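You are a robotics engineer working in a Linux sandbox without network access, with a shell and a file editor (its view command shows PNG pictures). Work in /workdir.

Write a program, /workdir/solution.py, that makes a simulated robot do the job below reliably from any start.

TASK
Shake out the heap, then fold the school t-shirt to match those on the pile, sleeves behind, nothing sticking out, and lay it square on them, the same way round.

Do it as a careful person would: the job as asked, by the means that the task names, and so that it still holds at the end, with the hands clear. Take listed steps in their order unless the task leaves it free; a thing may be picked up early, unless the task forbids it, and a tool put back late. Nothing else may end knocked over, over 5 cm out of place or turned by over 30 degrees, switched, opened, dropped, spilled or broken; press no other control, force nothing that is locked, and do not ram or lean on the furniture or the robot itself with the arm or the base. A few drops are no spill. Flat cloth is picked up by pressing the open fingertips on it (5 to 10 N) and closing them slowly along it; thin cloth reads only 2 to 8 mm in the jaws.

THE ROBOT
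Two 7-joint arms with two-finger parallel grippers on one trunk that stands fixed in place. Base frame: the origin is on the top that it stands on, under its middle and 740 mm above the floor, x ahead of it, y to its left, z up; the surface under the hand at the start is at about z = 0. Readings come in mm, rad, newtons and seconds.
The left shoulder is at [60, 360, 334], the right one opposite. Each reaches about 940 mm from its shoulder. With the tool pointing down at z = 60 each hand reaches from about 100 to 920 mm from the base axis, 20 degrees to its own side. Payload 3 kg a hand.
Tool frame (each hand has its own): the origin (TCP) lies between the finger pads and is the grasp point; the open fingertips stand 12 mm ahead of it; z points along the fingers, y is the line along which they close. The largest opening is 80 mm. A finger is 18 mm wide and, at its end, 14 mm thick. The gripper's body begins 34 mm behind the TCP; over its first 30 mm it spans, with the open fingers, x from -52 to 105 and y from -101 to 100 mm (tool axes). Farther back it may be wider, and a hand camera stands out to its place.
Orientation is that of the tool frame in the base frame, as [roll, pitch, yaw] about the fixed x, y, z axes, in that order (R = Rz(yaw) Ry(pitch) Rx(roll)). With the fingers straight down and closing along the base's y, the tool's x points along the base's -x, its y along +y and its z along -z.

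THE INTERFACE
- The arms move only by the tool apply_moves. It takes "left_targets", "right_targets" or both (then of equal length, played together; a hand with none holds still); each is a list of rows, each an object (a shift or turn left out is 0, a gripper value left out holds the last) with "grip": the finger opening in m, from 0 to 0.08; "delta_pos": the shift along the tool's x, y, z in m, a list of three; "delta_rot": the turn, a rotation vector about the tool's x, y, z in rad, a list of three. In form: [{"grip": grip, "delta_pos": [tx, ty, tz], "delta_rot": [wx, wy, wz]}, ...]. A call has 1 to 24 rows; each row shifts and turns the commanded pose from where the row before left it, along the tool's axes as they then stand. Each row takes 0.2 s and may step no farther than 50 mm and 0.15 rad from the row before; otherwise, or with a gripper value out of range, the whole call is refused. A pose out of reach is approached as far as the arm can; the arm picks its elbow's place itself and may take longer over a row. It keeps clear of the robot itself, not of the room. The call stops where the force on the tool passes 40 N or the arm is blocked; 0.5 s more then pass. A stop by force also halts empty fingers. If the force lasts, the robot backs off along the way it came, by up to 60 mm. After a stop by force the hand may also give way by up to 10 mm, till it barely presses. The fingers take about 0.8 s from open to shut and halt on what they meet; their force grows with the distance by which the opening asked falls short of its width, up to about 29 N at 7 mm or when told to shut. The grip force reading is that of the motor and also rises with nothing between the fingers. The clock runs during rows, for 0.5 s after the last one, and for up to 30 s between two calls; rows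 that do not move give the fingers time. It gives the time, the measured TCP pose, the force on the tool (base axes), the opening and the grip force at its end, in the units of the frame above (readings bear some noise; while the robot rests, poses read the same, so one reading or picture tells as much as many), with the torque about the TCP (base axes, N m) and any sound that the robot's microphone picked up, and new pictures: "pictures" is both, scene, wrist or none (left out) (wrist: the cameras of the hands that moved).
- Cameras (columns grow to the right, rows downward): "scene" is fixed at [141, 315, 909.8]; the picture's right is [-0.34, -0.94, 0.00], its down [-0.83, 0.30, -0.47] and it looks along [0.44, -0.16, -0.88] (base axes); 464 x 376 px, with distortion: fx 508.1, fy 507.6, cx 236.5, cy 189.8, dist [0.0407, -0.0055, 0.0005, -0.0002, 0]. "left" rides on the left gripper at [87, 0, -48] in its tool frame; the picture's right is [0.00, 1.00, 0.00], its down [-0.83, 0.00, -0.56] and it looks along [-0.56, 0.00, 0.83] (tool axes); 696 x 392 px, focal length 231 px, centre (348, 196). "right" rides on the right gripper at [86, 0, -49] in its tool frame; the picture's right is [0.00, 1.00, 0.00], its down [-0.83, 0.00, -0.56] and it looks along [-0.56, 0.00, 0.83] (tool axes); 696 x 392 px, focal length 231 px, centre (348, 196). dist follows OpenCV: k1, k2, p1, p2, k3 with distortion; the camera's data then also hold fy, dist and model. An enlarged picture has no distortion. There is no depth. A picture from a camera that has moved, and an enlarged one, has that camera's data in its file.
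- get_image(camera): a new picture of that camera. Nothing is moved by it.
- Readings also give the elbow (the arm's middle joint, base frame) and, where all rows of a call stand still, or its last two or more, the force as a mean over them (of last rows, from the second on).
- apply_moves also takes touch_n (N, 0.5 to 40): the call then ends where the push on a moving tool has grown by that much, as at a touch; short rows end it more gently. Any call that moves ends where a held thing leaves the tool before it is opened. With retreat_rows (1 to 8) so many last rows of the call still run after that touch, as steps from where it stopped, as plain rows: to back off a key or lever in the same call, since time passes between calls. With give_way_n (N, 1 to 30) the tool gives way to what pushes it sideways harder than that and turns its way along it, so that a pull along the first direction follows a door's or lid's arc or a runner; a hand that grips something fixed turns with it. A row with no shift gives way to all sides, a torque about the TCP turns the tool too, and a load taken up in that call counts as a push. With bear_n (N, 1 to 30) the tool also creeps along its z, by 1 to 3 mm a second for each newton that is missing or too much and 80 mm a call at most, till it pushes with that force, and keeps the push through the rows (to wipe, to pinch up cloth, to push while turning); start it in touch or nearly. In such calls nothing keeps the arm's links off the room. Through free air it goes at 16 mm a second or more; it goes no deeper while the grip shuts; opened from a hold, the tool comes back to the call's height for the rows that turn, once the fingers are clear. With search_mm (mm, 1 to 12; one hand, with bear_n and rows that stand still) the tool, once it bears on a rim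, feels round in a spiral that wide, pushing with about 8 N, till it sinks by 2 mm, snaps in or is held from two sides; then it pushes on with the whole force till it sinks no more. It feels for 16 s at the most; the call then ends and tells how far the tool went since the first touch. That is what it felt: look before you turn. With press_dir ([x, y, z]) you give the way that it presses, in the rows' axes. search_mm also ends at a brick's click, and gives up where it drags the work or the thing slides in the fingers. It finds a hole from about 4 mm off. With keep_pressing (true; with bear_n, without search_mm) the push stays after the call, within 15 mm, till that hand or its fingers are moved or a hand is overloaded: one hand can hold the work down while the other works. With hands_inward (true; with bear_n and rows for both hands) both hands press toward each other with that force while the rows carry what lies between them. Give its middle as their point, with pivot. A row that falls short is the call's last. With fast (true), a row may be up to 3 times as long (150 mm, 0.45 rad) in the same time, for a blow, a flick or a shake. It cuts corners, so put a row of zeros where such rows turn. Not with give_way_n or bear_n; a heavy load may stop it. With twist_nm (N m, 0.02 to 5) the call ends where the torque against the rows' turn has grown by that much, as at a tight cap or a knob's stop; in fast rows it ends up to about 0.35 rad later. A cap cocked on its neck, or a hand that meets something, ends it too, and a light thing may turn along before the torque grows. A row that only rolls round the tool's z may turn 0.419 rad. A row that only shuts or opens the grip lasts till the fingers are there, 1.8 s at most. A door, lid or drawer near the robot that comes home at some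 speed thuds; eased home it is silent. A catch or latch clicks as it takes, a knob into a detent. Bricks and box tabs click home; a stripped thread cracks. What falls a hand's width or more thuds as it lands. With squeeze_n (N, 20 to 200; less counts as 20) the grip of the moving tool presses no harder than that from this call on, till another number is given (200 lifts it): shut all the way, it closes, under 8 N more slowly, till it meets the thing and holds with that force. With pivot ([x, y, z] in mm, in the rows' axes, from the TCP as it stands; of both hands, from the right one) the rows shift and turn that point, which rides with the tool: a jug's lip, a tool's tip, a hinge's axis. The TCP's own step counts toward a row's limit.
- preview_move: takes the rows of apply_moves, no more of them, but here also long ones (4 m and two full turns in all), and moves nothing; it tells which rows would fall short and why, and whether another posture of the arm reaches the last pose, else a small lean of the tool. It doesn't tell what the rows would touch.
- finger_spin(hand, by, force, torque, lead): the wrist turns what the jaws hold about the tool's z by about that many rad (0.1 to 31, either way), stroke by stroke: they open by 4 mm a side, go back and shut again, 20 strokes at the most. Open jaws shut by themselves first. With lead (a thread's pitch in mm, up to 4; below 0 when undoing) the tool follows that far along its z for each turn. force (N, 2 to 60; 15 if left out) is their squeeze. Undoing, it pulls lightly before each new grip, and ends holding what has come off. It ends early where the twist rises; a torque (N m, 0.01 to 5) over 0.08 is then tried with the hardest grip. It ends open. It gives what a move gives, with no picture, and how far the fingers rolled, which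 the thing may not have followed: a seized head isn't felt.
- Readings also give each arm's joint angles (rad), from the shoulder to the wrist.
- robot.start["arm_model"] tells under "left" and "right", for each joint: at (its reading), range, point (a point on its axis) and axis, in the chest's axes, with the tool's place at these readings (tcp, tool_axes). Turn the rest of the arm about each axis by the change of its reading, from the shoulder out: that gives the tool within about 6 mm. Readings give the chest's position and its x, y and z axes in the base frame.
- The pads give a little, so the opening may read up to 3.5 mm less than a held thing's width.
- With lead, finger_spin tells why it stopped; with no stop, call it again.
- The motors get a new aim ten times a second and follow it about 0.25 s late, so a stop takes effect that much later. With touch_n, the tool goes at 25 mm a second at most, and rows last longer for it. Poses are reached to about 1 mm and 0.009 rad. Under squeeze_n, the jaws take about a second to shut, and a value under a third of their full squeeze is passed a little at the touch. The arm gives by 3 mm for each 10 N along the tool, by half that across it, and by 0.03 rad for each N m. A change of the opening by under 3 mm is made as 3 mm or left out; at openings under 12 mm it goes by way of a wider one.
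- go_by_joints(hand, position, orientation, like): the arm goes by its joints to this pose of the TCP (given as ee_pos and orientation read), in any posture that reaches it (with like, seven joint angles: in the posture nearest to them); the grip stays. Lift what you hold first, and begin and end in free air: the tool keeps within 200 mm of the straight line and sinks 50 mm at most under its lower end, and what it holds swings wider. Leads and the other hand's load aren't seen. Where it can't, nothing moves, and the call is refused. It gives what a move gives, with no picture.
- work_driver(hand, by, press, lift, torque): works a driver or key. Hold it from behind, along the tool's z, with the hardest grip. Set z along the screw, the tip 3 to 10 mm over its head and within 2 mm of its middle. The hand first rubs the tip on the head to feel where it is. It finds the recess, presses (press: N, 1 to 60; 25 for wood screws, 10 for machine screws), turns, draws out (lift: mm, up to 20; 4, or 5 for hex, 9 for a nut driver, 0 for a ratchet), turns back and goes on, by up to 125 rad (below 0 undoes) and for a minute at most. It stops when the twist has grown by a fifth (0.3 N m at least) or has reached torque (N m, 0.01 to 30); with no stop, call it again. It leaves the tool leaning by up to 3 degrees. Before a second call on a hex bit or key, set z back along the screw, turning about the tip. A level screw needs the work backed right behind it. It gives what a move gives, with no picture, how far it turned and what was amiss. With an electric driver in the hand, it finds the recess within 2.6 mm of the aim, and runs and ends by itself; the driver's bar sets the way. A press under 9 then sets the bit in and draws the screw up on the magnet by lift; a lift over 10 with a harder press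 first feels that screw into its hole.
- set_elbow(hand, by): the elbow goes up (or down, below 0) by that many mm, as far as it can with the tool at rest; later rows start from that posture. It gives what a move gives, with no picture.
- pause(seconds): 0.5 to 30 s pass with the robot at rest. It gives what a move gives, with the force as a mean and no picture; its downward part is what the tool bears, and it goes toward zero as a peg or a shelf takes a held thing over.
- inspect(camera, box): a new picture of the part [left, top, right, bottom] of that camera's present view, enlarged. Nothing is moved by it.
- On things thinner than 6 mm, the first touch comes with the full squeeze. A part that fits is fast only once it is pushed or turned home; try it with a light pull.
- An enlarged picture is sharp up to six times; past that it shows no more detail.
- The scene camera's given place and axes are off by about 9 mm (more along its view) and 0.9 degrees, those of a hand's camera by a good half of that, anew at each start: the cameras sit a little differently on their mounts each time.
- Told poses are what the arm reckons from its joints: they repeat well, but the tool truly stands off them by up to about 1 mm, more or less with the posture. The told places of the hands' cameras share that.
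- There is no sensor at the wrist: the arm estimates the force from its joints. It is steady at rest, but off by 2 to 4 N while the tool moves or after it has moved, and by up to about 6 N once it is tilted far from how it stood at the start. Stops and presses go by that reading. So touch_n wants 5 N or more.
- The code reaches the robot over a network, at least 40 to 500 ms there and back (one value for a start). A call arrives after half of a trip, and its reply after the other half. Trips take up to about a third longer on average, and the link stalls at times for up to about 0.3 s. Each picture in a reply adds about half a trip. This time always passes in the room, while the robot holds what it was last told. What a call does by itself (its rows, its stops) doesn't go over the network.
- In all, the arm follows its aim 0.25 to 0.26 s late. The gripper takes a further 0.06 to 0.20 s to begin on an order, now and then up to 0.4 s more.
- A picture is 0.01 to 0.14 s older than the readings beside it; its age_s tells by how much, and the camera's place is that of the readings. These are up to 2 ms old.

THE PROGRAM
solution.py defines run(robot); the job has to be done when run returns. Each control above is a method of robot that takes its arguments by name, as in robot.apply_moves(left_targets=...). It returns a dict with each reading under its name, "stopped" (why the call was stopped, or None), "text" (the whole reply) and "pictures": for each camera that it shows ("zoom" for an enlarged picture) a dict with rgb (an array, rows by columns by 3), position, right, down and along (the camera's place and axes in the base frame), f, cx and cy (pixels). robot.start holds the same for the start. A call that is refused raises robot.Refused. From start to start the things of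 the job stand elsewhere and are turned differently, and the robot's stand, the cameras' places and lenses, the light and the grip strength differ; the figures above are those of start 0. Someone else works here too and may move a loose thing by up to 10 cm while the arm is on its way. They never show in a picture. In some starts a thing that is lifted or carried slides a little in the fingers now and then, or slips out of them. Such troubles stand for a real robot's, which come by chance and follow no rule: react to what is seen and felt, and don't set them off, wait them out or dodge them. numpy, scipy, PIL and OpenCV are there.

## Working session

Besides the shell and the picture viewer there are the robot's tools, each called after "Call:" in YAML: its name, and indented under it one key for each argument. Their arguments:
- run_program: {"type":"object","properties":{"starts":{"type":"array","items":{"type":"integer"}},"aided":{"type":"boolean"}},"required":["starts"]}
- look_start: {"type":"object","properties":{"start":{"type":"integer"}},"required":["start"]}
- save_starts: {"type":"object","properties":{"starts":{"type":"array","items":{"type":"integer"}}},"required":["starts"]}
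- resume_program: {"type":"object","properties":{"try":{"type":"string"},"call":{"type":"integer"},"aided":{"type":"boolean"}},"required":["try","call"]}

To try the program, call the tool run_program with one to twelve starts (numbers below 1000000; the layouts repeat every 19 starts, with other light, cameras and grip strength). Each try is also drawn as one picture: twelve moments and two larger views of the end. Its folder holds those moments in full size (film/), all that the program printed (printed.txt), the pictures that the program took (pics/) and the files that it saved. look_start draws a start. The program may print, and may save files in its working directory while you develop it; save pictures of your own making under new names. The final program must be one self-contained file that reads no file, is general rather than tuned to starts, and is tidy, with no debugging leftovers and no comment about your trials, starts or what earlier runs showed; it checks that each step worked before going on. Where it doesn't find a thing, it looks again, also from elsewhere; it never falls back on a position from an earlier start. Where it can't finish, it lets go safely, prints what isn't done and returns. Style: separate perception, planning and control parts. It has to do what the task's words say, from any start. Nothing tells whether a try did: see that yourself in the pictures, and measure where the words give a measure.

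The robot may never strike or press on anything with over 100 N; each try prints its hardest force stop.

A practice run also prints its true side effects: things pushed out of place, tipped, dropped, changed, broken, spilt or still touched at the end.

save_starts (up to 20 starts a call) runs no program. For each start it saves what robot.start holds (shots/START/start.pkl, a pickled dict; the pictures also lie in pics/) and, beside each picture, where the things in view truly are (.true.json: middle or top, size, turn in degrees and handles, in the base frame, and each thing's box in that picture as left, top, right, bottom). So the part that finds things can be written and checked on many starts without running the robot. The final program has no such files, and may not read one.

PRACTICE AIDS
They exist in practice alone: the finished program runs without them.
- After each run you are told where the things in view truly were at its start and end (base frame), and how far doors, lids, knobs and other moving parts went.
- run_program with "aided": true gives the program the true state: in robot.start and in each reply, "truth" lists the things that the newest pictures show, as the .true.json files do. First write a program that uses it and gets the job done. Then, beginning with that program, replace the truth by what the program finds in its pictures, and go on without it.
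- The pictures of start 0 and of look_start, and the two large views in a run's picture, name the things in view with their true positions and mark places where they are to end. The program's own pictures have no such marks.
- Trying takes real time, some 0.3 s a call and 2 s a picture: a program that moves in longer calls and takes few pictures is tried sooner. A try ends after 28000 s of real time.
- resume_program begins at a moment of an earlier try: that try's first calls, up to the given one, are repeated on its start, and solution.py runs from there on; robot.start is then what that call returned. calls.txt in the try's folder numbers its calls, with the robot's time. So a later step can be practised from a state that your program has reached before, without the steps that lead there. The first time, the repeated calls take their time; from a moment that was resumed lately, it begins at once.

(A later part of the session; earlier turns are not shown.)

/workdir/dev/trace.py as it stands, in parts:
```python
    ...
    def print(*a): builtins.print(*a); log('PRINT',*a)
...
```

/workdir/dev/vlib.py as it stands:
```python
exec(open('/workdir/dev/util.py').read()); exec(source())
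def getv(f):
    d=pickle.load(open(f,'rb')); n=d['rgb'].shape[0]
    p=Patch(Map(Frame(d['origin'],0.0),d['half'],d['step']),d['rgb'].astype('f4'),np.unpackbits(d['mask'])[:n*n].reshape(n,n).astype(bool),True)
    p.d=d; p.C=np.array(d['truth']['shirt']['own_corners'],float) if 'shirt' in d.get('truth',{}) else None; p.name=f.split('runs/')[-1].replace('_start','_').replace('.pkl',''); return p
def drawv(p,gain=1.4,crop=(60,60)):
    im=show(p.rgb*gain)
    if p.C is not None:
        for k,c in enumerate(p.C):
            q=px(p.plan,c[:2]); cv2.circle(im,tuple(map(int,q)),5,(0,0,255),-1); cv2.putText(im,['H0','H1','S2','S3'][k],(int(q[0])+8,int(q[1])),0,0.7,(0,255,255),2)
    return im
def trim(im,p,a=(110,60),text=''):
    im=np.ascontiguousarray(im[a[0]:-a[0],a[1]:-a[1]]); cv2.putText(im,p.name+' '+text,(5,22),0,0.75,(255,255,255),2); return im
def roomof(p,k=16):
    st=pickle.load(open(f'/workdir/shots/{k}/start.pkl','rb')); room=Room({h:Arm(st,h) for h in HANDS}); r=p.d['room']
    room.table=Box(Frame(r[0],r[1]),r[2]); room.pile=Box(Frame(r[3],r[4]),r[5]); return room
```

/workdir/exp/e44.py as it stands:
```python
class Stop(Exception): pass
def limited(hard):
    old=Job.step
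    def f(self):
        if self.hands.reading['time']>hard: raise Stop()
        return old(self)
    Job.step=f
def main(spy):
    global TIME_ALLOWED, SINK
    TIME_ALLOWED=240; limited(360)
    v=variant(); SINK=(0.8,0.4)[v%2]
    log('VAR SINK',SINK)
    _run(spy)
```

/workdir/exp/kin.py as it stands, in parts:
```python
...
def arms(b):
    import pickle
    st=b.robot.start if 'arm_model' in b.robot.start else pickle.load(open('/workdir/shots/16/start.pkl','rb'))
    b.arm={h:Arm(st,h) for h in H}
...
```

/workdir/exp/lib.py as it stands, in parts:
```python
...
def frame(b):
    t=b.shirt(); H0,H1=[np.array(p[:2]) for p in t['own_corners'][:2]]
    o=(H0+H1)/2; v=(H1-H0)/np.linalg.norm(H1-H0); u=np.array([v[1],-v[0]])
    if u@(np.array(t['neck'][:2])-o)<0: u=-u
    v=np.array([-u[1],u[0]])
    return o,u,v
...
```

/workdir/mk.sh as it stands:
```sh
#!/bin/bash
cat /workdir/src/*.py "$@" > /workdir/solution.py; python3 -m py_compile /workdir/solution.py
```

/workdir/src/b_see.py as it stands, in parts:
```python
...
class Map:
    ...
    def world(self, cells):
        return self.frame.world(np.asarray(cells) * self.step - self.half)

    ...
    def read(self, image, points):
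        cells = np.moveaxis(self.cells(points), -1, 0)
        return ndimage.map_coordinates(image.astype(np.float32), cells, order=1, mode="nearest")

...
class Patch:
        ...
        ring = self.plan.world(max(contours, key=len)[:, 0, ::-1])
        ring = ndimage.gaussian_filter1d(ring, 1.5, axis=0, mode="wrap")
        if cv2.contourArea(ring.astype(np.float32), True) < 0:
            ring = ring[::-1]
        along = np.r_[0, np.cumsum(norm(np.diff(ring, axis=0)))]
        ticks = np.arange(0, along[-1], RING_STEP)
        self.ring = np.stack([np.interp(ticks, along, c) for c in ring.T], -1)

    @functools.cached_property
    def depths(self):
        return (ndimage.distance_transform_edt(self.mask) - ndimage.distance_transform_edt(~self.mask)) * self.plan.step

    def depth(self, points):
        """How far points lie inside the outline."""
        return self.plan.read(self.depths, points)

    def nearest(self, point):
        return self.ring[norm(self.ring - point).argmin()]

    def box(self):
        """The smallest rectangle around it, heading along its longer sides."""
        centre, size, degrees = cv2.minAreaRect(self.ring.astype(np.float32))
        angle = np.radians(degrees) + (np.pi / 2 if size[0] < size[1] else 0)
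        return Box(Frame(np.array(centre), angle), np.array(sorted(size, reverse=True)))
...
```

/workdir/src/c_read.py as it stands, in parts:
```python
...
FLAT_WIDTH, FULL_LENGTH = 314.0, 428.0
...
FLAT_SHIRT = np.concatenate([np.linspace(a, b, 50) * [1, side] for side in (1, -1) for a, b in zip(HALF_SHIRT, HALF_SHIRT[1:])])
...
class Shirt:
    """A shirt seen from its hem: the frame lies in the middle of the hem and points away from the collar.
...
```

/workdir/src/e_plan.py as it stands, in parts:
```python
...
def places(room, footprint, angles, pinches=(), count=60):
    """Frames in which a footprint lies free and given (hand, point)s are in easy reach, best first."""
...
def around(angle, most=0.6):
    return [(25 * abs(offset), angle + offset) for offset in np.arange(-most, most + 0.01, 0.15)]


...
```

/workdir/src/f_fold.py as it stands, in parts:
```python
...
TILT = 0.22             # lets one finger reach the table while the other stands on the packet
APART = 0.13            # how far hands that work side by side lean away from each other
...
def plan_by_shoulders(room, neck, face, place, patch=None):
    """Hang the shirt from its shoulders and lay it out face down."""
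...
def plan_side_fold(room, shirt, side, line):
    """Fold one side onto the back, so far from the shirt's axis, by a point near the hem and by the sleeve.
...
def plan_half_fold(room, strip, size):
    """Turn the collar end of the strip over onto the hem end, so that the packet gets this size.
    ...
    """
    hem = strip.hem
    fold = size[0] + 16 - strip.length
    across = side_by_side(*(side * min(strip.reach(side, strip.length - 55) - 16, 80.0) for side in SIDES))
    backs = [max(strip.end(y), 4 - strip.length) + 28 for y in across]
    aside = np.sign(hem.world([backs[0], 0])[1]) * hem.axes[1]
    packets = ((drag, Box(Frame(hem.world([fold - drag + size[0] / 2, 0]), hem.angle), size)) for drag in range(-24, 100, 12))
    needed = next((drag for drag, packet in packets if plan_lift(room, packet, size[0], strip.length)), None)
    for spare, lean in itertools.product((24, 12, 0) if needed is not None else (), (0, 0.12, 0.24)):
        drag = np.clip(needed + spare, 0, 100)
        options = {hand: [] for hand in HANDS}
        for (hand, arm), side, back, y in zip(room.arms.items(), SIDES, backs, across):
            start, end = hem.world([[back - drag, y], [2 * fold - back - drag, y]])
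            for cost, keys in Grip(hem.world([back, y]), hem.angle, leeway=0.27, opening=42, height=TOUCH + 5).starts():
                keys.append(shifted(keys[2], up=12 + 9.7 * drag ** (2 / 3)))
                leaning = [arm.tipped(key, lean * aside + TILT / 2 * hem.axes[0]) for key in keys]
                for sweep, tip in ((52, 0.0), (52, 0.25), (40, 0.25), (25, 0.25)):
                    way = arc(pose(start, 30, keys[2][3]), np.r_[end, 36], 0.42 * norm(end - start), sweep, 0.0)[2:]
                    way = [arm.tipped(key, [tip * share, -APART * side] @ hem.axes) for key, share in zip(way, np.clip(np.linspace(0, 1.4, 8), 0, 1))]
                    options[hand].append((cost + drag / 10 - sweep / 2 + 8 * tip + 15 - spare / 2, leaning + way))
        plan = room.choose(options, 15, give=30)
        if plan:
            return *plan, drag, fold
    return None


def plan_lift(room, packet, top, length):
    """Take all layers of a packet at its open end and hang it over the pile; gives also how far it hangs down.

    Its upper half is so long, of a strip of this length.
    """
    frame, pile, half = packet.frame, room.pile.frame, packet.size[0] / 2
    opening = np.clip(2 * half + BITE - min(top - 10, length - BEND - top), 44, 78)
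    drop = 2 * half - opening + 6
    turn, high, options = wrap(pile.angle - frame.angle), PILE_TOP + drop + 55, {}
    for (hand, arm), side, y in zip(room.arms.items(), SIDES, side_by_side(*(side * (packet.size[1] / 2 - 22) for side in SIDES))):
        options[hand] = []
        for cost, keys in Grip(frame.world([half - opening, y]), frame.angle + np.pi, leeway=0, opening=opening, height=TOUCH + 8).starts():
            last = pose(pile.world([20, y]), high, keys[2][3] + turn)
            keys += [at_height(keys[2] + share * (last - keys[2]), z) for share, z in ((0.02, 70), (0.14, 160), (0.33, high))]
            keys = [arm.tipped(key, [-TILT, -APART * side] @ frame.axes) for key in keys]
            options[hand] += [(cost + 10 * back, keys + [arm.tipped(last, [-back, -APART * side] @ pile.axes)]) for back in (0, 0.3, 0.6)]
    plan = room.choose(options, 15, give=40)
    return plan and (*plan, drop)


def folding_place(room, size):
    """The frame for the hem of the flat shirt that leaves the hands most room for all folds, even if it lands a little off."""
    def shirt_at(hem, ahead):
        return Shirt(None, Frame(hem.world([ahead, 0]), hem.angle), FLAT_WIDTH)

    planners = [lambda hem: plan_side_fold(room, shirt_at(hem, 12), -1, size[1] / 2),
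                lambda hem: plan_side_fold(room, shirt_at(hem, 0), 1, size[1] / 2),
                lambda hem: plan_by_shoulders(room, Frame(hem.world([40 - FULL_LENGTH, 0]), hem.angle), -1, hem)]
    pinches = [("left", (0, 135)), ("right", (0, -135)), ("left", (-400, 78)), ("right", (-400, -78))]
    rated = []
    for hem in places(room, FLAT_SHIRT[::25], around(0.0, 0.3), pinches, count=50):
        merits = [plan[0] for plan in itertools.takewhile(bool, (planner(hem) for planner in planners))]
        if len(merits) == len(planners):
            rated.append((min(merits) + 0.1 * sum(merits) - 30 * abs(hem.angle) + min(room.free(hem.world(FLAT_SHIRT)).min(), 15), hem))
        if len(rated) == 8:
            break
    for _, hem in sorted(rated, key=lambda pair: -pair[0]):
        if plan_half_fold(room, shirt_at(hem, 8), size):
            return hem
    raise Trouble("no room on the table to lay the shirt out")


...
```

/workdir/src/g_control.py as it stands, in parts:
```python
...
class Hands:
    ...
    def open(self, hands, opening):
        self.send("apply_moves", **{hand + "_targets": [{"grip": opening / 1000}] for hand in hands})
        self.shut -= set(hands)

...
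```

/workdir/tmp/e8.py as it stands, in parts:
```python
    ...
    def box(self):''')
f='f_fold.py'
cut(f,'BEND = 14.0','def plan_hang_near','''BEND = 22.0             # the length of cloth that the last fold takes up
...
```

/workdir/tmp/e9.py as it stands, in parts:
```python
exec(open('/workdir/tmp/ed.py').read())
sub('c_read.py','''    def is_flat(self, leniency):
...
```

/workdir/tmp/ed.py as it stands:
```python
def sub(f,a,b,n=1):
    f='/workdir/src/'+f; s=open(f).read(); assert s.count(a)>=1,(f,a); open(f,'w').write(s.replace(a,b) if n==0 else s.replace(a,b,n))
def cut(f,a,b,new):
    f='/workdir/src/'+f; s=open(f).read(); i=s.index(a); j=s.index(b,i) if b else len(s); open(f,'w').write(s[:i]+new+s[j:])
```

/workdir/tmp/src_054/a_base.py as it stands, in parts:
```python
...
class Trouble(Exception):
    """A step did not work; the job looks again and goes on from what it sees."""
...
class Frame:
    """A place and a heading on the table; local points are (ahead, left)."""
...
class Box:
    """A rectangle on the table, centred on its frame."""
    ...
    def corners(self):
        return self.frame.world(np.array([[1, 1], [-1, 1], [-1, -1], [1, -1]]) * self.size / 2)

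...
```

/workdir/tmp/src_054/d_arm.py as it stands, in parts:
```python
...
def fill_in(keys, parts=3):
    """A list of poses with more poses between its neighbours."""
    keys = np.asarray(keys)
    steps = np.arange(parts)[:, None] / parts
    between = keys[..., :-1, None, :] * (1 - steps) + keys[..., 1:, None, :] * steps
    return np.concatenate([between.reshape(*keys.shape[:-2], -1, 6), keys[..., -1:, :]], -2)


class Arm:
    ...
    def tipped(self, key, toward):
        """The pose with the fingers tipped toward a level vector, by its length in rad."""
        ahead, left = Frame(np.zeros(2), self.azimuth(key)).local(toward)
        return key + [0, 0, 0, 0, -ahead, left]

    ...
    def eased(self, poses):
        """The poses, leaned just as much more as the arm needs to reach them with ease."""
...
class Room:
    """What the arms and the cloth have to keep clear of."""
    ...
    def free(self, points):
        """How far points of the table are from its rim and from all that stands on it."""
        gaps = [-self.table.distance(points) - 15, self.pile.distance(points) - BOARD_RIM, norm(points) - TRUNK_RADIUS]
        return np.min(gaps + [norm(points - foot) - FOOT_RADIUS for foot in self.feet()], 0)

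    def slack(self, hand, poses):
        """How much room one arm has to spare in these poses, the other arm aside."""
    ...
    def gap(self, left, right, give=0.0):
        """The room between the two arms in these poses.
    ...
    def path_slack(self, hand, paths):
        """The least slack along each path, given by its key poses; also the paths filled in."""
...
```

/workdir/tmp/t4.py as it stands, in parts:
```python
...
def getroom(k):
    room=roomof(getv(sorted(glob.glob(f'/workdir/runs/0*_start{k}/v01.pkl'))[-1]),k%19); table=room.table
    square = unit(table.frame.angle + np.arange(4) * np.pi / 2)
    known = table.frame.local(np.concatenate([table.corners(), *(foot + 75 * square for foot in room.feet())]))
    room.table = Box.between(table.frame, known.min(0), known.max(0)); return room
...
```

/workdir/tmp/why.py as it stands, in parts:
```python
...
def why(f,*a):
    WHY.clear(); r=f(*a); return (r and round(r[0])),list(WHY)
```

```bash
cd /workdir; cat tmp/why.py | head -40; cat > tmp/w2.py <<'EOF'
exec(open('/workdir/tmp/t4.py').read().split("if __name__")[0])
k=int(sys.argv[1]); room=getroom(k); size=np.array([222,188.])
print(room.pile.frame.origin,room.pile.frame.angle,room.table.corners().round())
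for x in (400,430,460,490):
  for y in (40,80,120):
    out=[]
    for a in (-0.15,0,0.15):
        pk=Box(Frame(np.array([x,y*1.]),a),size); L=plan_lift(room,pk,222,428); out.append(L and round(L[0]))
    print(x,y,out)
pk=Box(Frame(np.array([430,80*1.]),0),size)
old=Room.choose
def ch(self,options,*a,**k):
    for h,o in options.items():
        for c,keys in o:
            s,d=self.path_slack(h,np.array([keys])); print(h,round(c),s.round(),self.slack(h,d)[0].round().astype(int))
    for (c,l) in options['left']:
        for (c2,r) in options['right']:
            print(round(c),round(c2),self.gap(self.arms['left'].eased(fill_in(l)),self.arms['right'].eased(fill_in(r)),40).round().astype(int))
    return old(self,options,*a,**k)
Room.choose=ch
plan_lift(room,pk,222,428)
EOF
python3 tmp/w2.py 17
```

```text
exec(open('/workdir/tmp/t4.py').read().split("if __name__")[0])
import inspect
size=np.array([224,188.])
src=open('/workdir/src/d_arm.py').read(); body=src[src.index('    def slack(self'):src.index('    def gap(self')].replace('return np.min(gaps, 0)','return np.array(gaps)').replace('def slack','def parts')
exec('class X:\n'+body); Room.parts=X.parts
NAMES=['reach','trunk','footL','footR','table','rim','things','pileBody','pileTips']
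WHY=[]
old=Room.choose
def ch(self,options,*a,**k):
    r=old(self,options,*a,**k); w={}; D={}
    for h,o in options.items():
        s,d=self.path_slack(h,np.array([x[1] for x in o])); i=s.argmax(); p=self.parts(h,d[i]); j=np.unravel_index(p.argmin(),p.shape)
        w[h[0]]=(round(s[i]),NAMES[j[0]] if s[i]!=-50 else 'tip/jump',round(j[1]/3,1)); D[h]=d[s>0]
    if len(D)==2 and all(len(d) for d in D.values()): w['gap']=round(self.gap(D['left'][:60,None],D['right'][None,:60],18).min(-1).max())
    WHY.append(w); return r
Room.choose=ch
def why(f,*a):
    WHY.clear(); r=f(*a); return (r and round(r[0])),list(WHY)
[ 265.3 -522.2] -0.13471778969699214 [[ 660.  435.]
 [-135.  435.]
 [-135. -750.]
 [ 660. -750.]]
400 40 [1, 0, 0]
400 80 [1, 0, 0]
400 120 [1, 0, 0]
430 40 [-6, -1, -6]
430 80 [-6, -1, -7]
430 120 [-6, -1, -7]
460 40 [None, None, None]
460 80 [None, None, None]
460 120 [None, None, None]
490 40 [None, None, None]
490 80 [None, None, None]
490 120 [None, None, None]
left 0 [-50.] [ 10  10  10  10   9   8   6   5   4   3  -4 -11 -17 -27 -36 -45 -34 -14  -1]
left 3 [-50.] [ 10  10  10  10   9   8   6   5   4   3  -4 -11 -17 -27 -36 -45 -38 -22 -11]
left 6 [-50.] [ 10  10  10  10   9   8   6   5   4   3  -4 -11 -17 -27 -36 -45 -42 -28 -21]
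left 0 [18.] [ 18  18  18  18  24  24  24  55  59  60  67  75  89 100 101 103 117  83  40]
left 3 [18.] [ 18  18  18  18  24  24  24  55  59  60  67  75  89 100 101 103 118  93  37]
left 6 [18.] [ 18  18  18  18  24  24  24  55  59  60  67  75  89 100 101 103 118  85  35]
right 0 [18.] [ 18  18  18  18  24  24  23  55  59  61  68  77  91 116 143 172 112  89  82]
right 3 [18.] [ 18  18  18  18  24  24  23  55  59  61  68  77  91 116 143 172 119 101  79]
right 6 [18.] [ 18  18  18  18  24  24  23  55  59  61  68  77  91 116 143 172 125 114  78]
right 0 [-34.] [-28 -28 -28 -28 -30 -32 -34 -33 -33 -32 -29 -25 -21 -14  -5   4  53  89 137]
right 3 [-34.] [-28 -28 -28 -28 -30 -32 -34 -33 -33 -32 -29 -25 -21 -14  -5   4  46 101 132]
right 6 [-34.] [-28 -28 -28 -28 -30 -32 -34 -33 -33 -32 -29 -25 -21 -14  -5   4  40  94 120]
0 0 [-3 -3 -3 -3 -3 -3 -3 -3 -3 -3 -3 -3 -3 -3 -3 -3 -3 -2 13]
0 3 [-3 -3 -3 -3 -3 -3 -3 -3 -3 -3 -3 -3 -3 -3 -3 -3 -8 -7 13]
0 6 [ -3  -3  -3  -3  -3  -3  -3  -3  -3  -3  -3  -3  -3  -3  -3  -3 -14 -10  16]
0 0 [-66 -66 -66 -66 -66 -66 -66 -66 -66 -66 -66 -66 -66 -66 -66 -66 -66 -65 -42]
0 3 [-66 -66 -66 -66 -66 -66 -66 -66 -66 -66 -66 -66 -66 -66 -66 -66 -70 -66 -34]
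0 6 [-66 -66 -66 -66 -66 -66 -66 -66 -66 -66 -66 -66 -66 -66 -66 -66 -69 -59 -23]
3 0 [-3 -3 -3 -3 -3 -3 -3 -3 -3 -3 -3 -3 -3 -3 -3 -3 -1  0 19]
3 3 [-3 -3 -3 -3 -3 -3 -3 -3 -3 -3 -3 -3 -3 -3 -3 -3 -7 -7 23]
3 6 [ -3  -3  -3  -3  -3  -3  -3  -3  -3  -3  -3  -3  -3  -3  -3  -3 -13 -13  25]
3 0 [-66 -66 -66 -66 -66 -66 -66 -66 -66 -66 -66 -66 -66 -66 -66 -66 -63 -59 -30]
3 3 [-66 -66 -66 -66 -66 -66 -66 -66 -66 -66 -66 -66 -66 -66 -66 -66 -70 -70 -28]
3 6 [-66 -66 -66 -66 -66 -66 -66 -66 -66 -66 -66 -66 -66 -66 -66 -66 -71 -68 -22]
6 0 [-3 -3 -3 -3 -3 -3 -3 -3 -3 -3 -3 -3 -3 -3 -3 -3  1  5 22]
6 3 [-3 -3 -3 -3 -3 -3 -3 -3 -3 -3 -3 -3 -3 -3 -3 -3 -6 -4 24]
6 6 [ -3  -3  -3  -3  -3  -3  -3  -3  -3  -3  -3  -3  -3  -3  -3  -3 -12 -13  32]
6 0 [-66 -66 -66 -66 -66 -66 -66 -66 -66 -66 -66 -66 -66 -66 -66 -66 -59 -47 -10]
6 3 [-66 -66 -66 -66 -66 -66 -66 -66 -66 -66 -66 -66 -66 -66 -66 -66 -66 -61 -13]
6 6 [-66 -66 -66 -66 -66 -66 -66 -66 -66 -66 -66 -66 -66 -66 -66 -66 -69 -69 -10]
0 0 [60 60 60 60 60 60 60 60 60 60 60 60 60 60 60 60 42 15 13]
0 3 [60 60 60 60 60 60 60 60 60 60 60 60 60 60 60 60 26  7 13]
0 6 [60 60 60 60 60 60 60 60 60 60 60 60 60 60 60 60 19  1 16]
0 0 [-3 -3 -3 -3 -3 -3 -3 -3 -3 -3 -3 -3 -3 -3 -3 -3 -3 -2 13]
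0 3 [-3 -3 -3 -3 -3 -3 -3 -3 -3 -3 -3 -3 -3 -3 -3 -3 -8 -7 13]
0 6 [ -3  -3  -3  -3  -3  -3  -3  -3  -3  -3  -3  -3  -3  -3  -3  -3 -12 -10  16]
3 0 [60 60 60 60 60 60 60 60 60 60 60 60 60 60 60 60 55 26 36]
3 3 [60 60 60 60 60 60 60 60 60 60 60 60 60 60 60 60 40 15 33]
3 6 [60 60 60 60 60 60 60 60 60 60 60 60 60 60 60 60 24  5 25]
3 0 [-3 -3 -3 -3 -3 -3 -3 -3 -3 -3 -3 -3 -3 -3 -3 -3 -1  0 25]
3 3 [-3 -3 -3 -3 -3 -3 -3 -3 -3 -3 -3 -3 -3 -3 -3 -3 -7 -7 25]
3 6 [ -3  -3  -3  -3  -3  -3  -3  -3  -3  -3  -3  -3  -3  -3  -3  -3 -12 -12  25]
6 0 [60 60 60 60 60 60 60 60 60 60 60 60 60 60 60 60 61 36 72]
6 3 [60 60 60 60 60 60 60 60 60 60 60 60 60 60 60 60 53 29 70]
6 6 [60 60 60 60 60 60 60 60 60 60 60 60 60 60 60 60 39 15 70]
6 0 [-3 -3 -3 -3 -3 -3 -3 -3 -3 -3 -3 -3 -3 -3 -3 -3  1  5 39]
6 3 [-3 -3 -3 -3 -3 -3 -3 -3 -3 -3 -3 -3 -3 -3 -3 -3 -5 -4 36]
6 6 [ -3  -3  -3  -3  -3  -3  -3  -3  -3  -3  -3  -3  -3  -3  -3  -3 -10 -11  34]
```

```bash
cd /workdir; cat > tmp/e10.py <<'EOF'
exec(open('/workdir/tmp/ed.py').read())
sub('f_fold.py','''            keys = [arm.tipped(key, [-TILT, -APART * side] @ frame.axes) for key in keys]
            options[hand] += [(cost + 10 * back, keys + [arm.tipped(last, [-back, -APART * side] @ pile.axes)]) for back in (0, 0.3, 0.6)]
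''','''            for tilt, back in itertools.product((TILT, TILT / 2), (0, 0.3, 0.6)):
                options[hand].append((cost + 10 * back - 120 * tilt, [arm.tipped(key, [-tilt, -APART * side] @ frame.axes) for key in keys]
                                      + [arm.tipped(last, [-back, -APART * side] @ pile.axes)]))
''')
EOF
python3 tmp/e10.py; ./mk.sh; python3 tmp/t4.py 17 8 & python3 tmp/t4.py 3 12; wait
```

```text
3 rim 670 pile [ 286.6 -308.6] 0.29 place [589.5  45. ] 0.00 free 4 t16.4 folds [17, -3, -6, 3] drag 0 ways 27 heel 8 [[-0.5, -0.79], [0.66, 0.0]]
12 rim 670 pile [ 300.6 -491.1] -0.16 place [556.7  52.3] 0.15 free 75 t11.7 folds [16, 15, 20, 2] drag 0 ways 27 heel 8 [[-0.1, -0.87], [0.32, 0.14]]
17 no room on the table to lay the shirt out
8 no room on the table to lay the shirt out
```

```bash
cd /workdir; cat > tmp/w3.py <<'EOF'
exec(open('/workdir/tmp/why.py').read())
k=int(sys.argv[1]); room=getroom(k); size=np.array([222,188.])
print(room.pile.frame.origin,room.pile.frame.angle)
for hem in [Frame(np.array([x,y*1.]),a) for x,y,a in ((590,45,0),(575,45,0),(557,52,0.15),(572,97,0.15),(600,0,0))]:
    S=Shirt(None,Frame(hem.world([8,0]),hem.angle),314)
    r,w=why(plan_half_fold,room,S,size); print(hem.origin,hem.angle,r); 
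    for x in w[:9]: print('    ',x)
EOF
python3 tmp/w3.py 17
```

```text
[ 265.3 -522.2] -0.13471778969699214
[590.  45.] 0 -1
     {'l': (-88, 'rim', np.float64(0.7)), 'r': (-88, 'rim', np.float64(0.7))}
     {'l': (-76, 'rim', np.float64(0.7)), 'r': (-76, 'rim', np.float64(0.7))}
     {'l': (-64, 'rim', np.float64(0.3)), 'r': (-64, 'rim', np.float64(0.3))}
     {'l': (-52, 'rim', np.float64(0.3)), 'r': (-52, 'rim', np.float64(0.3))}
     {'l': (-40, 'rim', np.float64(0.0)), 'r': (-40, 'rim', np.float64(0.0))}
     {'l': (-28, 'rim', np.float64(0.0)), 'r': (-28, 'rim', np.float64(0.0))}
     {'l': (-16, 'rim', np.float64(0.0)), 'r': (-16, 'rim', np.float64(0.0))}
     {'l': (-4, 'rim', np.float64(0.0)), 'r': (-4, 'rim', np.float64(0.0))}
     {'l': (8, 'rim', np.float64(0.0)), 'r': (7, 'rim', np.float64(0.0)), 'gap': 36}
[575.  45.] 0 2
     {'l': (-73, 'rim', np.float64(0.3)), 'r': (-73, 'rim', np.float64(0.3))}
     {'l': (-61, 'rim', np.float64(0.3)), 'r': (-61, 'rim', np.float64(0.3))}
     {'l': (-49, 'rim', np.float64(0.0)), 'r': (-49, 'rim', np.float64(0.0))}
     {'l': (-37, 'rim', np.float64(0.0)), 'r': (-37, 'rim', np.float64(0.0))}
     {'l': (-25, 'rim', np.float64(0.0)), 'r': (-25, 'rim', np.float64(0.0))}
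     {'l': (-13, 'rim', np.float64(0.0)), 'r': (-13, 'rim', np.float64(0.0))}
     {'l': (-1, 'rim', np.float64(0.0)), 'r': (-1, 'rim', np.float64(0.0))}
     {'l': (11, 'rim', np.float64(0.0)), 'r': (10, 'rim', np.float64(0.0)), 'gap': 36}
     {'l': (19, 'rim', np.float64(10.0)), 'r': (19, 'rim', np.float64(10.0)), 'gap': 6}
[557.  52.] 0.15 16
     {'l': (-42, 'rim', np.float64(0.0)), 'r': (-67, 'rim', np.float64(0.3))}
     {'l': (-30, 'rim', np.float64(0.0)), 'r': (-55, 'rim', np.float64(0.3))}
     {'l': (-19, 'rim', np.float64(0.3)), 'r': (-43, 'rim', np.float64(0.0))}
     {'l': (-7, 'rim', np.float64(0.0)), 'r': (-31, 'rim', np.float64(0.0))}
     {'l': (5, 'rim', np.float64(0.0)), 'r': (-19, 'rim', np.float64(0.0))}
     {'l': (17, 'rim', np.float64(0.0)), 'r': (-7, 'rim', np.float64(0.0))}
     {'l': (29, 'rim', np.float64(0.0)), 'r': (5, 'rim', np.float64(0.0)), 'gap': 31}
     {'l': (25, 'trunk', np.float64(0.0)), 'r': (14, 'rim', np.float64(10.0)), 'gap': 9}
[572.  97.] 0.15 4
     {'l': (-57, 'rim', np.float64(0.3)), 'r': (-82, 'rim', np.float64(0.7))}
     {'l': (-45, 'rim', np.float64(0.3)), 'r': (-70, 'rim', np.float64(0.3))}
     {'l': (-34, 'rim', np.float64(0.3)), 'r': (-58, 'rim', np.float64(0.3))}
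     {'l': (-22, 'rim', np.float64(0.0)), 'r': (-46, 'rim', np.float64(0.0))}
     {'l': (-10, 'rim', np.float64(0.0)), 'r': (-34, 'rim', np.float64(0.0))}
     {'l': (2, 'rim', np.float64(0.0)), 'r': (-22, 'rim', np.float64(0.0))}
     {'l': (14, 'rim', np.float64(0.0)), 'r': (-10, 'rim', np.float64(0.0))}
     {'l': (26, 'rim', np.float64(0.0)), 'r': (2, 'rim', np.float64(0.0)), 'gap': 32}
     {'l': (20, 'reach', np.float64(1.7)), 'r': (11, 'rim', np.float64(10.0)), 'gap': 4}
[600.   0.] 0 -4
     {'l': (-98, 'rim', np.float64(0.7)), 'r': (-98, 'rim', np.float64(0.7))}
     {'l': (-86, 'rim', np.float64(0.7)), 'r': (-86, 'rim', np.float64(0.7))}
     {'l': (-74, 'rim', np.float64(0.3)), 'r': (-74, 'rim', np.float64(0.3))}
     {'l': (-62, 'rim', np.float64(0.3)), 'r': (-62, 'rim', np.float64(0.3))}
     {'l': (-50, 'rim', np.float64(0.3)), 'r': (-50, 'rim', np.float64(0.3))}
     {'l': (-38, 'rim', np.float64(0.0)), 'r': (-38, 'rim', np.float64(0.0))}
     {'l': (-26, 'rim', np.float64(0.0)), 'r': (-26, 'rim', np.float64(0.0))}
     {'l': (-14, 'rim', np.float64(0.0)), 'r': (-14, 'rim', np.float64(0.0))}
     {'l': (-2, 'rim', np.float64(0.0)), 'r': (-2, 'rim', np.float64(0.0))}
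```

```bash
cd /workdir; cat > tmp/w4.py <<'EOF'
exec(open('/workdir/tmp/why.py').read())
k=int(sys.argv[1]); room=getroom(k); size=np.array([222,188.])
pinches = [("left", (0, 135)), ("right", (0, -135)), ("left", (-400, 78)), ("right", (-400, -78))]
for hem in places(room, FLAT_SHIRT[::25], around(0.0, 0.3), pinches, count=16):
    S=lambda a:Shirt(None,Frame(hem.world([a,0]),hem.angle),314)
    a=why(plan_side_fold,room,S(12),-1,94); b=why(plan_side_fold,room,S(0),1,94); c=why(plan_by_shoulders,room, Frame(hem.world([40 - FULL_LENGTH, 0]), hem.angle), -1, hem); d=why(plan_half_fold,room,S(8),size)
    print(hem.origin,round(hem.angle,2),a[0],b[0],c[0],d[0],*[x[1][-2:] for x in (a,b,c,d) if x[0] is None])
EOF
python3 tmp/w4.py 17 | sed 's/np.float64//g'; diff tmp/src_054/f_fold.py src/f_fold.py | head -60
```

```text
[559.5   0. ] 0.0 14 17 14 None [{'l': (-13, 'rim', (10.0)), 'r': (-13, 'rim', (10.0))}, {'l': (-13, 'rim', (10.0)), 'r': (-13, 'rim', (10.0))}]
[529.5   0. ] 0.0 14 18 -6 None [{'l': (-7, 'rim', (10.0)), 'r': (-7, 'rim', (10.0))}, {'l': (-7, 'rim', (10.0)), 'r': (-7, 'rim', (10.0))}]
[541.7  52.3] 0.15 15 16 6 None [{'l': (14, 'trunk', (0.0)), 'r': (-6, 'rim', (10.0))}, {'l': (7, 'reach', (2.0)), 'r': (-6, 'rim', (10.0))}]
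[541.7 -52.3] -0.15 16 17 6 None [{'l': (-6, 'rim', (10.0)), 'r': (14, 'trunk', (0.0))}, {'l': (-6, 'rim', (10.0)), 'r': (7, 'reach', (2.0))}]
[499.5   0. ] 0.0 14 18 -25 None [{'l': (-3, 'trunk', (0.0)), 'r': (3, 'trunk', (0.0))}, {'l': (-8, 'trunk', (0.0)), 'r': (6, 'trunk', (0.0))}]
[ 518.4 -118.7] -0.3 9 17 -2 None [{'l': (-3, 'rim', (10.0)), 'r': (-4, 'trunk', (0.0))}, {'l': (-7, 'reach', (2.0)), 'r': (-8, 'trunk', (0.0))}]
[518.4 118.7] 0.3 15 10 -2 None [{'l': (-4, 'trunk', (0.0)), 'r': (-3, 'rim', (10.0))}, {'l': (-8, 'trunk', (0.0)), 'r': (-7, 'reach', (2.0))}]
[469.5   0. ] 0.0 -1 None -43 None [{'l': (58, 'table', (1.0)), 'r': (0, 'trunk', (5.3))}, {'r': (58, 'table', (1.0)), 'l': (-50, 'tip/jump', (0.0))}] [{'l': (-28, 'trunk', (0.0)), 'r': (-28, 'trunk', (0.0))}, {'l': (-33, 'trunk', (0.7)), 'r': (-27, 'trunk', (0.0))}]
[511.7  52.3] 0.15 14 16 -10 None [{'l': (-3, 'trunk', (0.0)), 'r': (-12, 'rim', (10.0))}, {'l': (-3, 'trunk', (0.0)), 'r': (-12, 'rim', (10.0))}]
[511.7 -52.3] -0.15 -23 19 -10 None [{'l': (-12, 'rim', (10.0)), 'r': (-3, 'trunk', (0.0))}, {'l': (-12, 'rim', (10.0)), 'r': (-3, 'trunk', (0.0))}]
[574.5 -30. ] 0.0 13 17 4 12
[574.5  30. ] 0.0 15 17 4 12
[349.5   0. ] 0.0 None None None None [{'l': (58, 'table', (1.0)), 'r': (-50, 'tip/jump', (11.0))}, {'r': (58, 'table', (1.0)), 'l': (-29, 'trunk', (1.0))}] [{'l': (58, 'table', (1.0)), 'r': (-86, 'trunk', (1.0))}, {'r': (58, 'table', (1.0)), 'l': (-50, 'tip/jump', (11.0))}] [{'r': (-38, 'trunk', (3.0)), 'l': (-38, 'trunk', (3.0))}, {'r': (-38, 'trunk', (3.0)), 'l': (-38, 'trunk', (3.0))}] [{'l': (-52, 'rim', (0.0)), 'r': (-55, 'rim', (0.0))}, {'l': (-52, 'rim', (0.0)), 'r': (-57, 'rim', (0.0))}]
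[ 488.4 -118.7] -0.3 3 17 -17 None [{'l': (4, 'rim', (10.0)), 'r': (-16, 'trunk', (0.0))}, {'l': (4, 'rim', (10.0)), 'r': (-20, 'trunk', (0.0))}]
[488.4 118.7] 0.3 12 None -17 None [{'l': (36, 'table', (2.0)), 'r': (-6, 'trunk', (0.0))}, {'r': (58, 'table', (1.0)), 'l': (-50, 'tip/jump', (1.0))}] [{'l': (-16, 'trunk', (0.0)), 'r': (4, 'rim', (10.0))}, {'l': (-20, 'trunk', (0.0)), 'r': (4, 'rim', (10.0))}]
[533.4 -88.7] -0.3 11 20 10 None [{'l': (-7, 'rim', (10.0)), 'r': (-13, 'trunk', (0.0))}, {'l': (-7, 'rim', (10.0)), 'r': (-14, 'trunk', (0.0))}]
9,13c9,12
< BEND = 14.0             # the length of cloth that the last fold takes up
< FOLLOW = 8.0            # how far the lower half slides after the upper one in that fold
< BITE = 42.0             # how much of each layer the fingers need to lift the packet
< STEEPEST = 0.3          # how far a hand may tilt to reach the table with one finger while the other is on the packet
< ROUND = 0.25
---
> BEND = 22.0             # the length of cloth that the last fold takes up
> BITE = 40.0             # how much of each layer the fingers need to lift the packet
> TILT = 0.22             # lets one finger reach the table while the other stands on the packet
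> APART = 0.13            # how far hands that work side by side lean away from each other
33c32
< def plan_by_shoulders(room, neck, face, place):
---
> def plan_by_shoulders(room, neck, face, place, patch=None):
36c35,38
<     grips = [edge_grip(neck.world([back, side * SHOULDER_GRIP]), neck.angle - side * 0.4, depth=24, leeway=1.08) for side in SIDES[::face]]
---
>     grips = []
>     for side in SIDES[::face]:
>         point = neck.world([back, side * SHOULDER_GRIP])
>         grips.append(edge_grip(patch.nearest(point) if patch else point, neck.angle - side * 0.4, depth=24, leeway=1.08))
89c91
<     fold = size[0] - 5 + BEND / 2 - strip.length
---
>     fold = size[0] + 16 - strip.length
93c95
<     packets = ((drag, Box(Frame(hem.world([fold + FOLLOW - drag + (size[0] - BEND) / 2, 0]), hem.angle), size)) for drag in range(-24, 100, 12))
---
>     packets = ((drag, Box(Frame(hem.world([fold - drag + size[0] / 2, 0]), hem.angle), size)) for drag in range(-24, 100, 12))
99,100c101,102
<             start, end = hem.world([[back - drag, y], [2 * fold - back - drag + FOLLOW, y]])
<             for cost, keys in Grip(hem.world([back, y]), hem.angle, leeway=0.27, opening=42, height=TOUCH + 3).starts():
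---
>             start, end = hem.world([[back - drag, y], [2 * fold - back - drag, y]])
>             for cost, keys in Grip(hem.world([back, y]), hem.angle, leeway=0.27, opening=42, height=TOUCH + 5).starts():
102c104
<                 leaning = [arm.tipped(key, lean * aside) for key in keys]
---
>                 leaning = [arm.tipped(key, lean * aside + TILT / 2 * hem.axes[0]) for key in keys]
104,105c106,107
<                     way = arc(pose(start, 30, keys[2][3]), np.r_[end, 36], 0.42 * norm(end - start), sweep, ROUND)[2:]
<                     way = [arm.tipped(key, [tip * share, -0.15 * side] @ hem.axes) for key, share in zip(way, np.clip(np.linspace(0, 1.4, 8), 0, 1))]
---
>                     way = arc(pose(start, 30, keys[2][3]), np.r_[end, 36], 0.42 * norm(end - start), sweep, 0.0)[2:]
>                     way = [arm.tipped(key, [tip * share, -APART * side] @ hem.axes) for key, share in zip(way, np.clip(np.linspace(0, 1.4, 8), 0, 1))]
116c118
<     Its upper half is so long, of a strip of this length. Part of what the fingers gather comes out again as it hangs.
---
>     Its upper half is so long, of a strip of this length.
119,123c121,124
<     hold = max(min(top - 10, length - BEND - top) - BITE - half, half - 74)
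<     opening = np.clip(half + 4 - hold, 40, 78)
<     drop = half + hold + 0.38 * opening
<     turn, options = wrap(pile.angle - frame.angle), {}
<     for (hand, arm), y in zip(room.arms.items(), side_by_side(*(side * (packet.size[1] / 2 - 22) for side in SIDES))):
---
>     opening = np.clip(2 * half + BITE - min(top - 10, length - BEND - top), 44, 78)
>     drop = 2 * half - opening + 6
>     turn, high, options = wrap(pile.angle - frame.angle), PILE_TOP + drop + 55, {}
```

```bash
cd /workdir; cat > tmp/e11.py <<'EOF'
exec(open('/workdir/tmp/ed.py').read())
sub('f_fold.py','''itertools.product((24, 12, 0) if needed is not None else (), (0, 0.12, 0.24)):''','''itertools.product((24, 12, 36, 0, 48) if needed is not None else (), (0, 0.12, 0.24)):''')
sub('f_fold.py','''8 * tip + 15 - spare / 2,''','''8 * tip + abs(spare - 24) / 2,''')
cut('f_fold.py','''    rated = []
''','''    raise Trouble("no room on the table to lay''','''    spots = places(room, FLAT_SHIRT[::25], around(0.0, 0.3), pinches, count=60)
    while batch := list(itertools.islice(spots, 12)):
        for hem in sorted(batch, key=merit, reverse=True):
            if np.isfinite(merit(hem)) and plan_half_fold(room, shirt_at(hem, 8), size):
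                return hem
''')
sub('f_fold.py','''    planners = [lambda hem: plan_side_fold''','''    @functools.cache
    def merit(hem):
        merits = [plan[0] for plan in itertools.takewhile(bool, (planner(hem) for planner in planners))]
        if len(merits) < len(planners):
            return -np.inf
        return min(merits) + 0.1 * sum(merits) - 30 * abs(hem.angle) + min(room.free(hem.world(FLAT_SHIRT)).min(), 15)

    planners = [lambda hem: plan_side_fold''')
EOF
python3 tmp/e11.py; sed -n 1,60p src/a_base.py; grep -n "def folding_place" -A28 src/f_fold.py
```

```text
"""Shake out a t-shirt, fold it like those on the pile and lay it on them.

Lengths are in mm and angles in rad, in the robot's base frame. The file has
five parts: geometry, perception, planning, control and the job itself.
"""
import contextlib
import functools
import itertools
from dataclasses import dataclass, replace

import cv2
import numpy as np
from scipy import ndimage, optimize, signal, stats
from scipy.spatial.transform import Rotation

HANDS = ("left", "right")


class Trouble(Exception):
    """A step did not work; the job looks again and goes on from what it sees."""


# ------------------------------------------------------------------ geometry

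def unit(angle):
    return np.stack([np.cos(angle), np.sin(angle)], -1)


def heading(vector):
    vector = np.asarray(vector)
    return np.arctan2(vector[..., 1], vector[..., 0])


def wrap(angle, about=0.0, period=2 * np.pi):
    return (angle - about + period / 2) % period - period / 2 + about


def norm(vector):
    return np.linalg.norm(vector, axis=-1)


@dataclass
class Frame:
    """A place and a heading on the table; local points are (ahead, left)."""
    origin: np.ndarray
    angle: float

    @property
    def axes(self):
        return unit(self.angle + np.array([0, np.pi / 2]))

    def world(self, points):
        return self.origin + np.asarray(points, float) @ self.axes

    def local(self, points):
        return (np.asarray(points, float) - self.origin) @ self.axes.T


@dataclass
class Box:
136:def folding_place(room, size):
137-    """The frame for the hem of the flat shirt that leaves the hands most room for all folds, even if it lands a little off."""
138-    def shirt_at(hem, ahead):
139-        return Shirt(None, Frame(hem.world([ahead, 0]), hem.angle), FLAT_WIDTH)
140-
141-    @functools.cache
142-    def merit(hem):
143-        merits = [plan[0] for plan in itertools.takewhile(bool, (planner(hem) for planner in planners))]
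144-        if len(merits) < len(planners):
145-            return -np.inf
146-        return min(merits) + 0.1 * sum(merits) - 30 * abs(hem.angle) + min(room.free(hem.world(FLAT_SHIRT)).min(), 15)
147-
148-    planners = [lambda hem: plan_side_fold(room, shirt_at(hem, 12), -1, size[1] / 2),
149-                lambda hem: plan_side_fold(room, shirt_at(hem, 0), 1, size[1] / 2),
150-                lambda hem: plan_by_shoulders(room, Frame(hem.world([40 - FULL_LENGTH, 0]), hem.angle), -1, hem)]
151-    pinches = [("left", (0, 135)), ("right", (0, -135)), ("left", (-400, 78)), ("right", (-400, -78))]
152-    spots = places(room, FLAT_SHIRT[::25], around(0.0, 0.3), pinches, count=60)
153-    while batch := list(itertools.islice(spots, 12)):
154-        for hem in sorted(batch, key=merit, reverse=True):
155-            if np.isfinite(merit(hem)) and plan_half_fold(room, shirt_at(hem, 8), size):
156-                return hem
157-    raise Trouble("no room on the table to lay the shirt out")
158-
159-
160-def plan_lay_on_pile(room, holding, length, drop):
161-    """Ways to set the hanging packet's fold on the near end of the pile and lay it down from there, best first.
162-
163-    Near the fold the hands tip their fingers toward it and toward each other, to make room for the arms.
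164-    """
```

```bash
cd /workdir; cat > tmp/e12.py <<'EOF'
exec(open('/workdir/tmp/ed.py').read())
cut('f_fold.py','''    @functools.cache
    def merit(hem):''','''    raise Trouble("no room on the table to lay''','''    def rated(hem):
        merits = [plan[0] for plan in itertools.takewhile(bool, (planner(hem) for planner in planners))]
        if len(merits) == len(planners):
            return min(merits) + 0.1 * sum(merits) - 30 * abs(hem.angle) + min(room.free(hem.world(FLAT_SHIRT)).min(), 15), hem
        return None

    planners = [lambda hem: plan_side_fold(room, shirt_at(hem, 12), -1, size[1] / 2),
                lambda hem: plan_side_fold(room, shirt_at(hem, 0), 1, size[1] / 2),
                lambda hem: plan_by_shoulders(room, Frame(hem.world([40 - FULL_LENGTH, 0]), hem.angle), -1, hem)]
    pinches = [("left", (0, 135)), ("right", (0, -135)), ("left", (-400, 78)), ("right", (-400, -78))]
    spots = filter(None, map(rated, places(room, FLAT_SHIRT[::25], around(0.0, 0.3), pinches)))
    while batch := list(itertools.islice(spots, 8)):
        for _, hem in sorted(batch, key=lambda pair: -pair[0]):
            if plan_half_fold(room, shirt_at(hem, 8), size):
                return hem
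''')
EOF
python3 tmp/e12.py; ./mk.sh; python3 tmp/t4.py 17 8 4 15 & python3 tmp/t4.py 7 13 10; wait
```

```text
7 rim 677 pile [ 306.7 -317.7] 0.12 place [571.7 -22.3] -0.15 free 6 t13.8 folds [18, -3, 26, -3] drag 0 ways 27 heel 8 [[-0.37, -0.34], [0.63, -0.04]]
13 rim 675 pile [ 298.7 -345.6] -0.25 place [556.7  67.3] 0.15 free 15 t13.3 folds [16, -4, 15, 12] drag 0 ways 24 heel 22 [[-0.35, -0.2], [0.85, 0.0]]
17 rim 660 pile [ 265.3 -522.2] -0.13 place [589.5   0. ] 0.00 free 55 t36.3 folds [13, 13, 9, -8] drag 0 ways 8 heel 36 [[-0.44, -0.87], [0.21, 0.0]]
10 rim 715 pile [ 322.  -321.1] -0.05 place [619.5  45. ] 0.00 free 19 t10.7 folds [16, -4, 13, 10] drag 0 ways 27 heel 8 [[-0.57, -0.19], [0.84, -0.1]]
8 rim 665 pile [ 304.9 -488.5] 0.45 place [589.5   0. ] 0.00 free 60 t36.0 folds [16, 13, 14, -4] drag 0 ways 15 heel 8 [[-0.6, -0.75], [0.2, 0.04]]
4 rim 665 pile [ 297.9 -291.2] 0.34 place [556.7 -22.3] -0.15 free -9 t17.8 folds [18, -9, 15, -2] drag 0 ways 27 heel 8 [[-0.49, -0.53], [0.6, 0.0]]
15 rim 670 pile [ 305.4 -519.7] 0.18 place [556.7  52.3] 0.15 free 75 t11.5 folds [16, 15, 26, 2] drag 0 ways 15 heel 22 [[-0.44, -0.6], [0.03, 0.0]]
```

```bash
cd /workdir; rm -rf tmp/var[0-9]*; ./mk.sh dev/hooks.py dev/trace.py exp/e44.py; cp -r src tmp/src_055
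```

```text
(no output)
```

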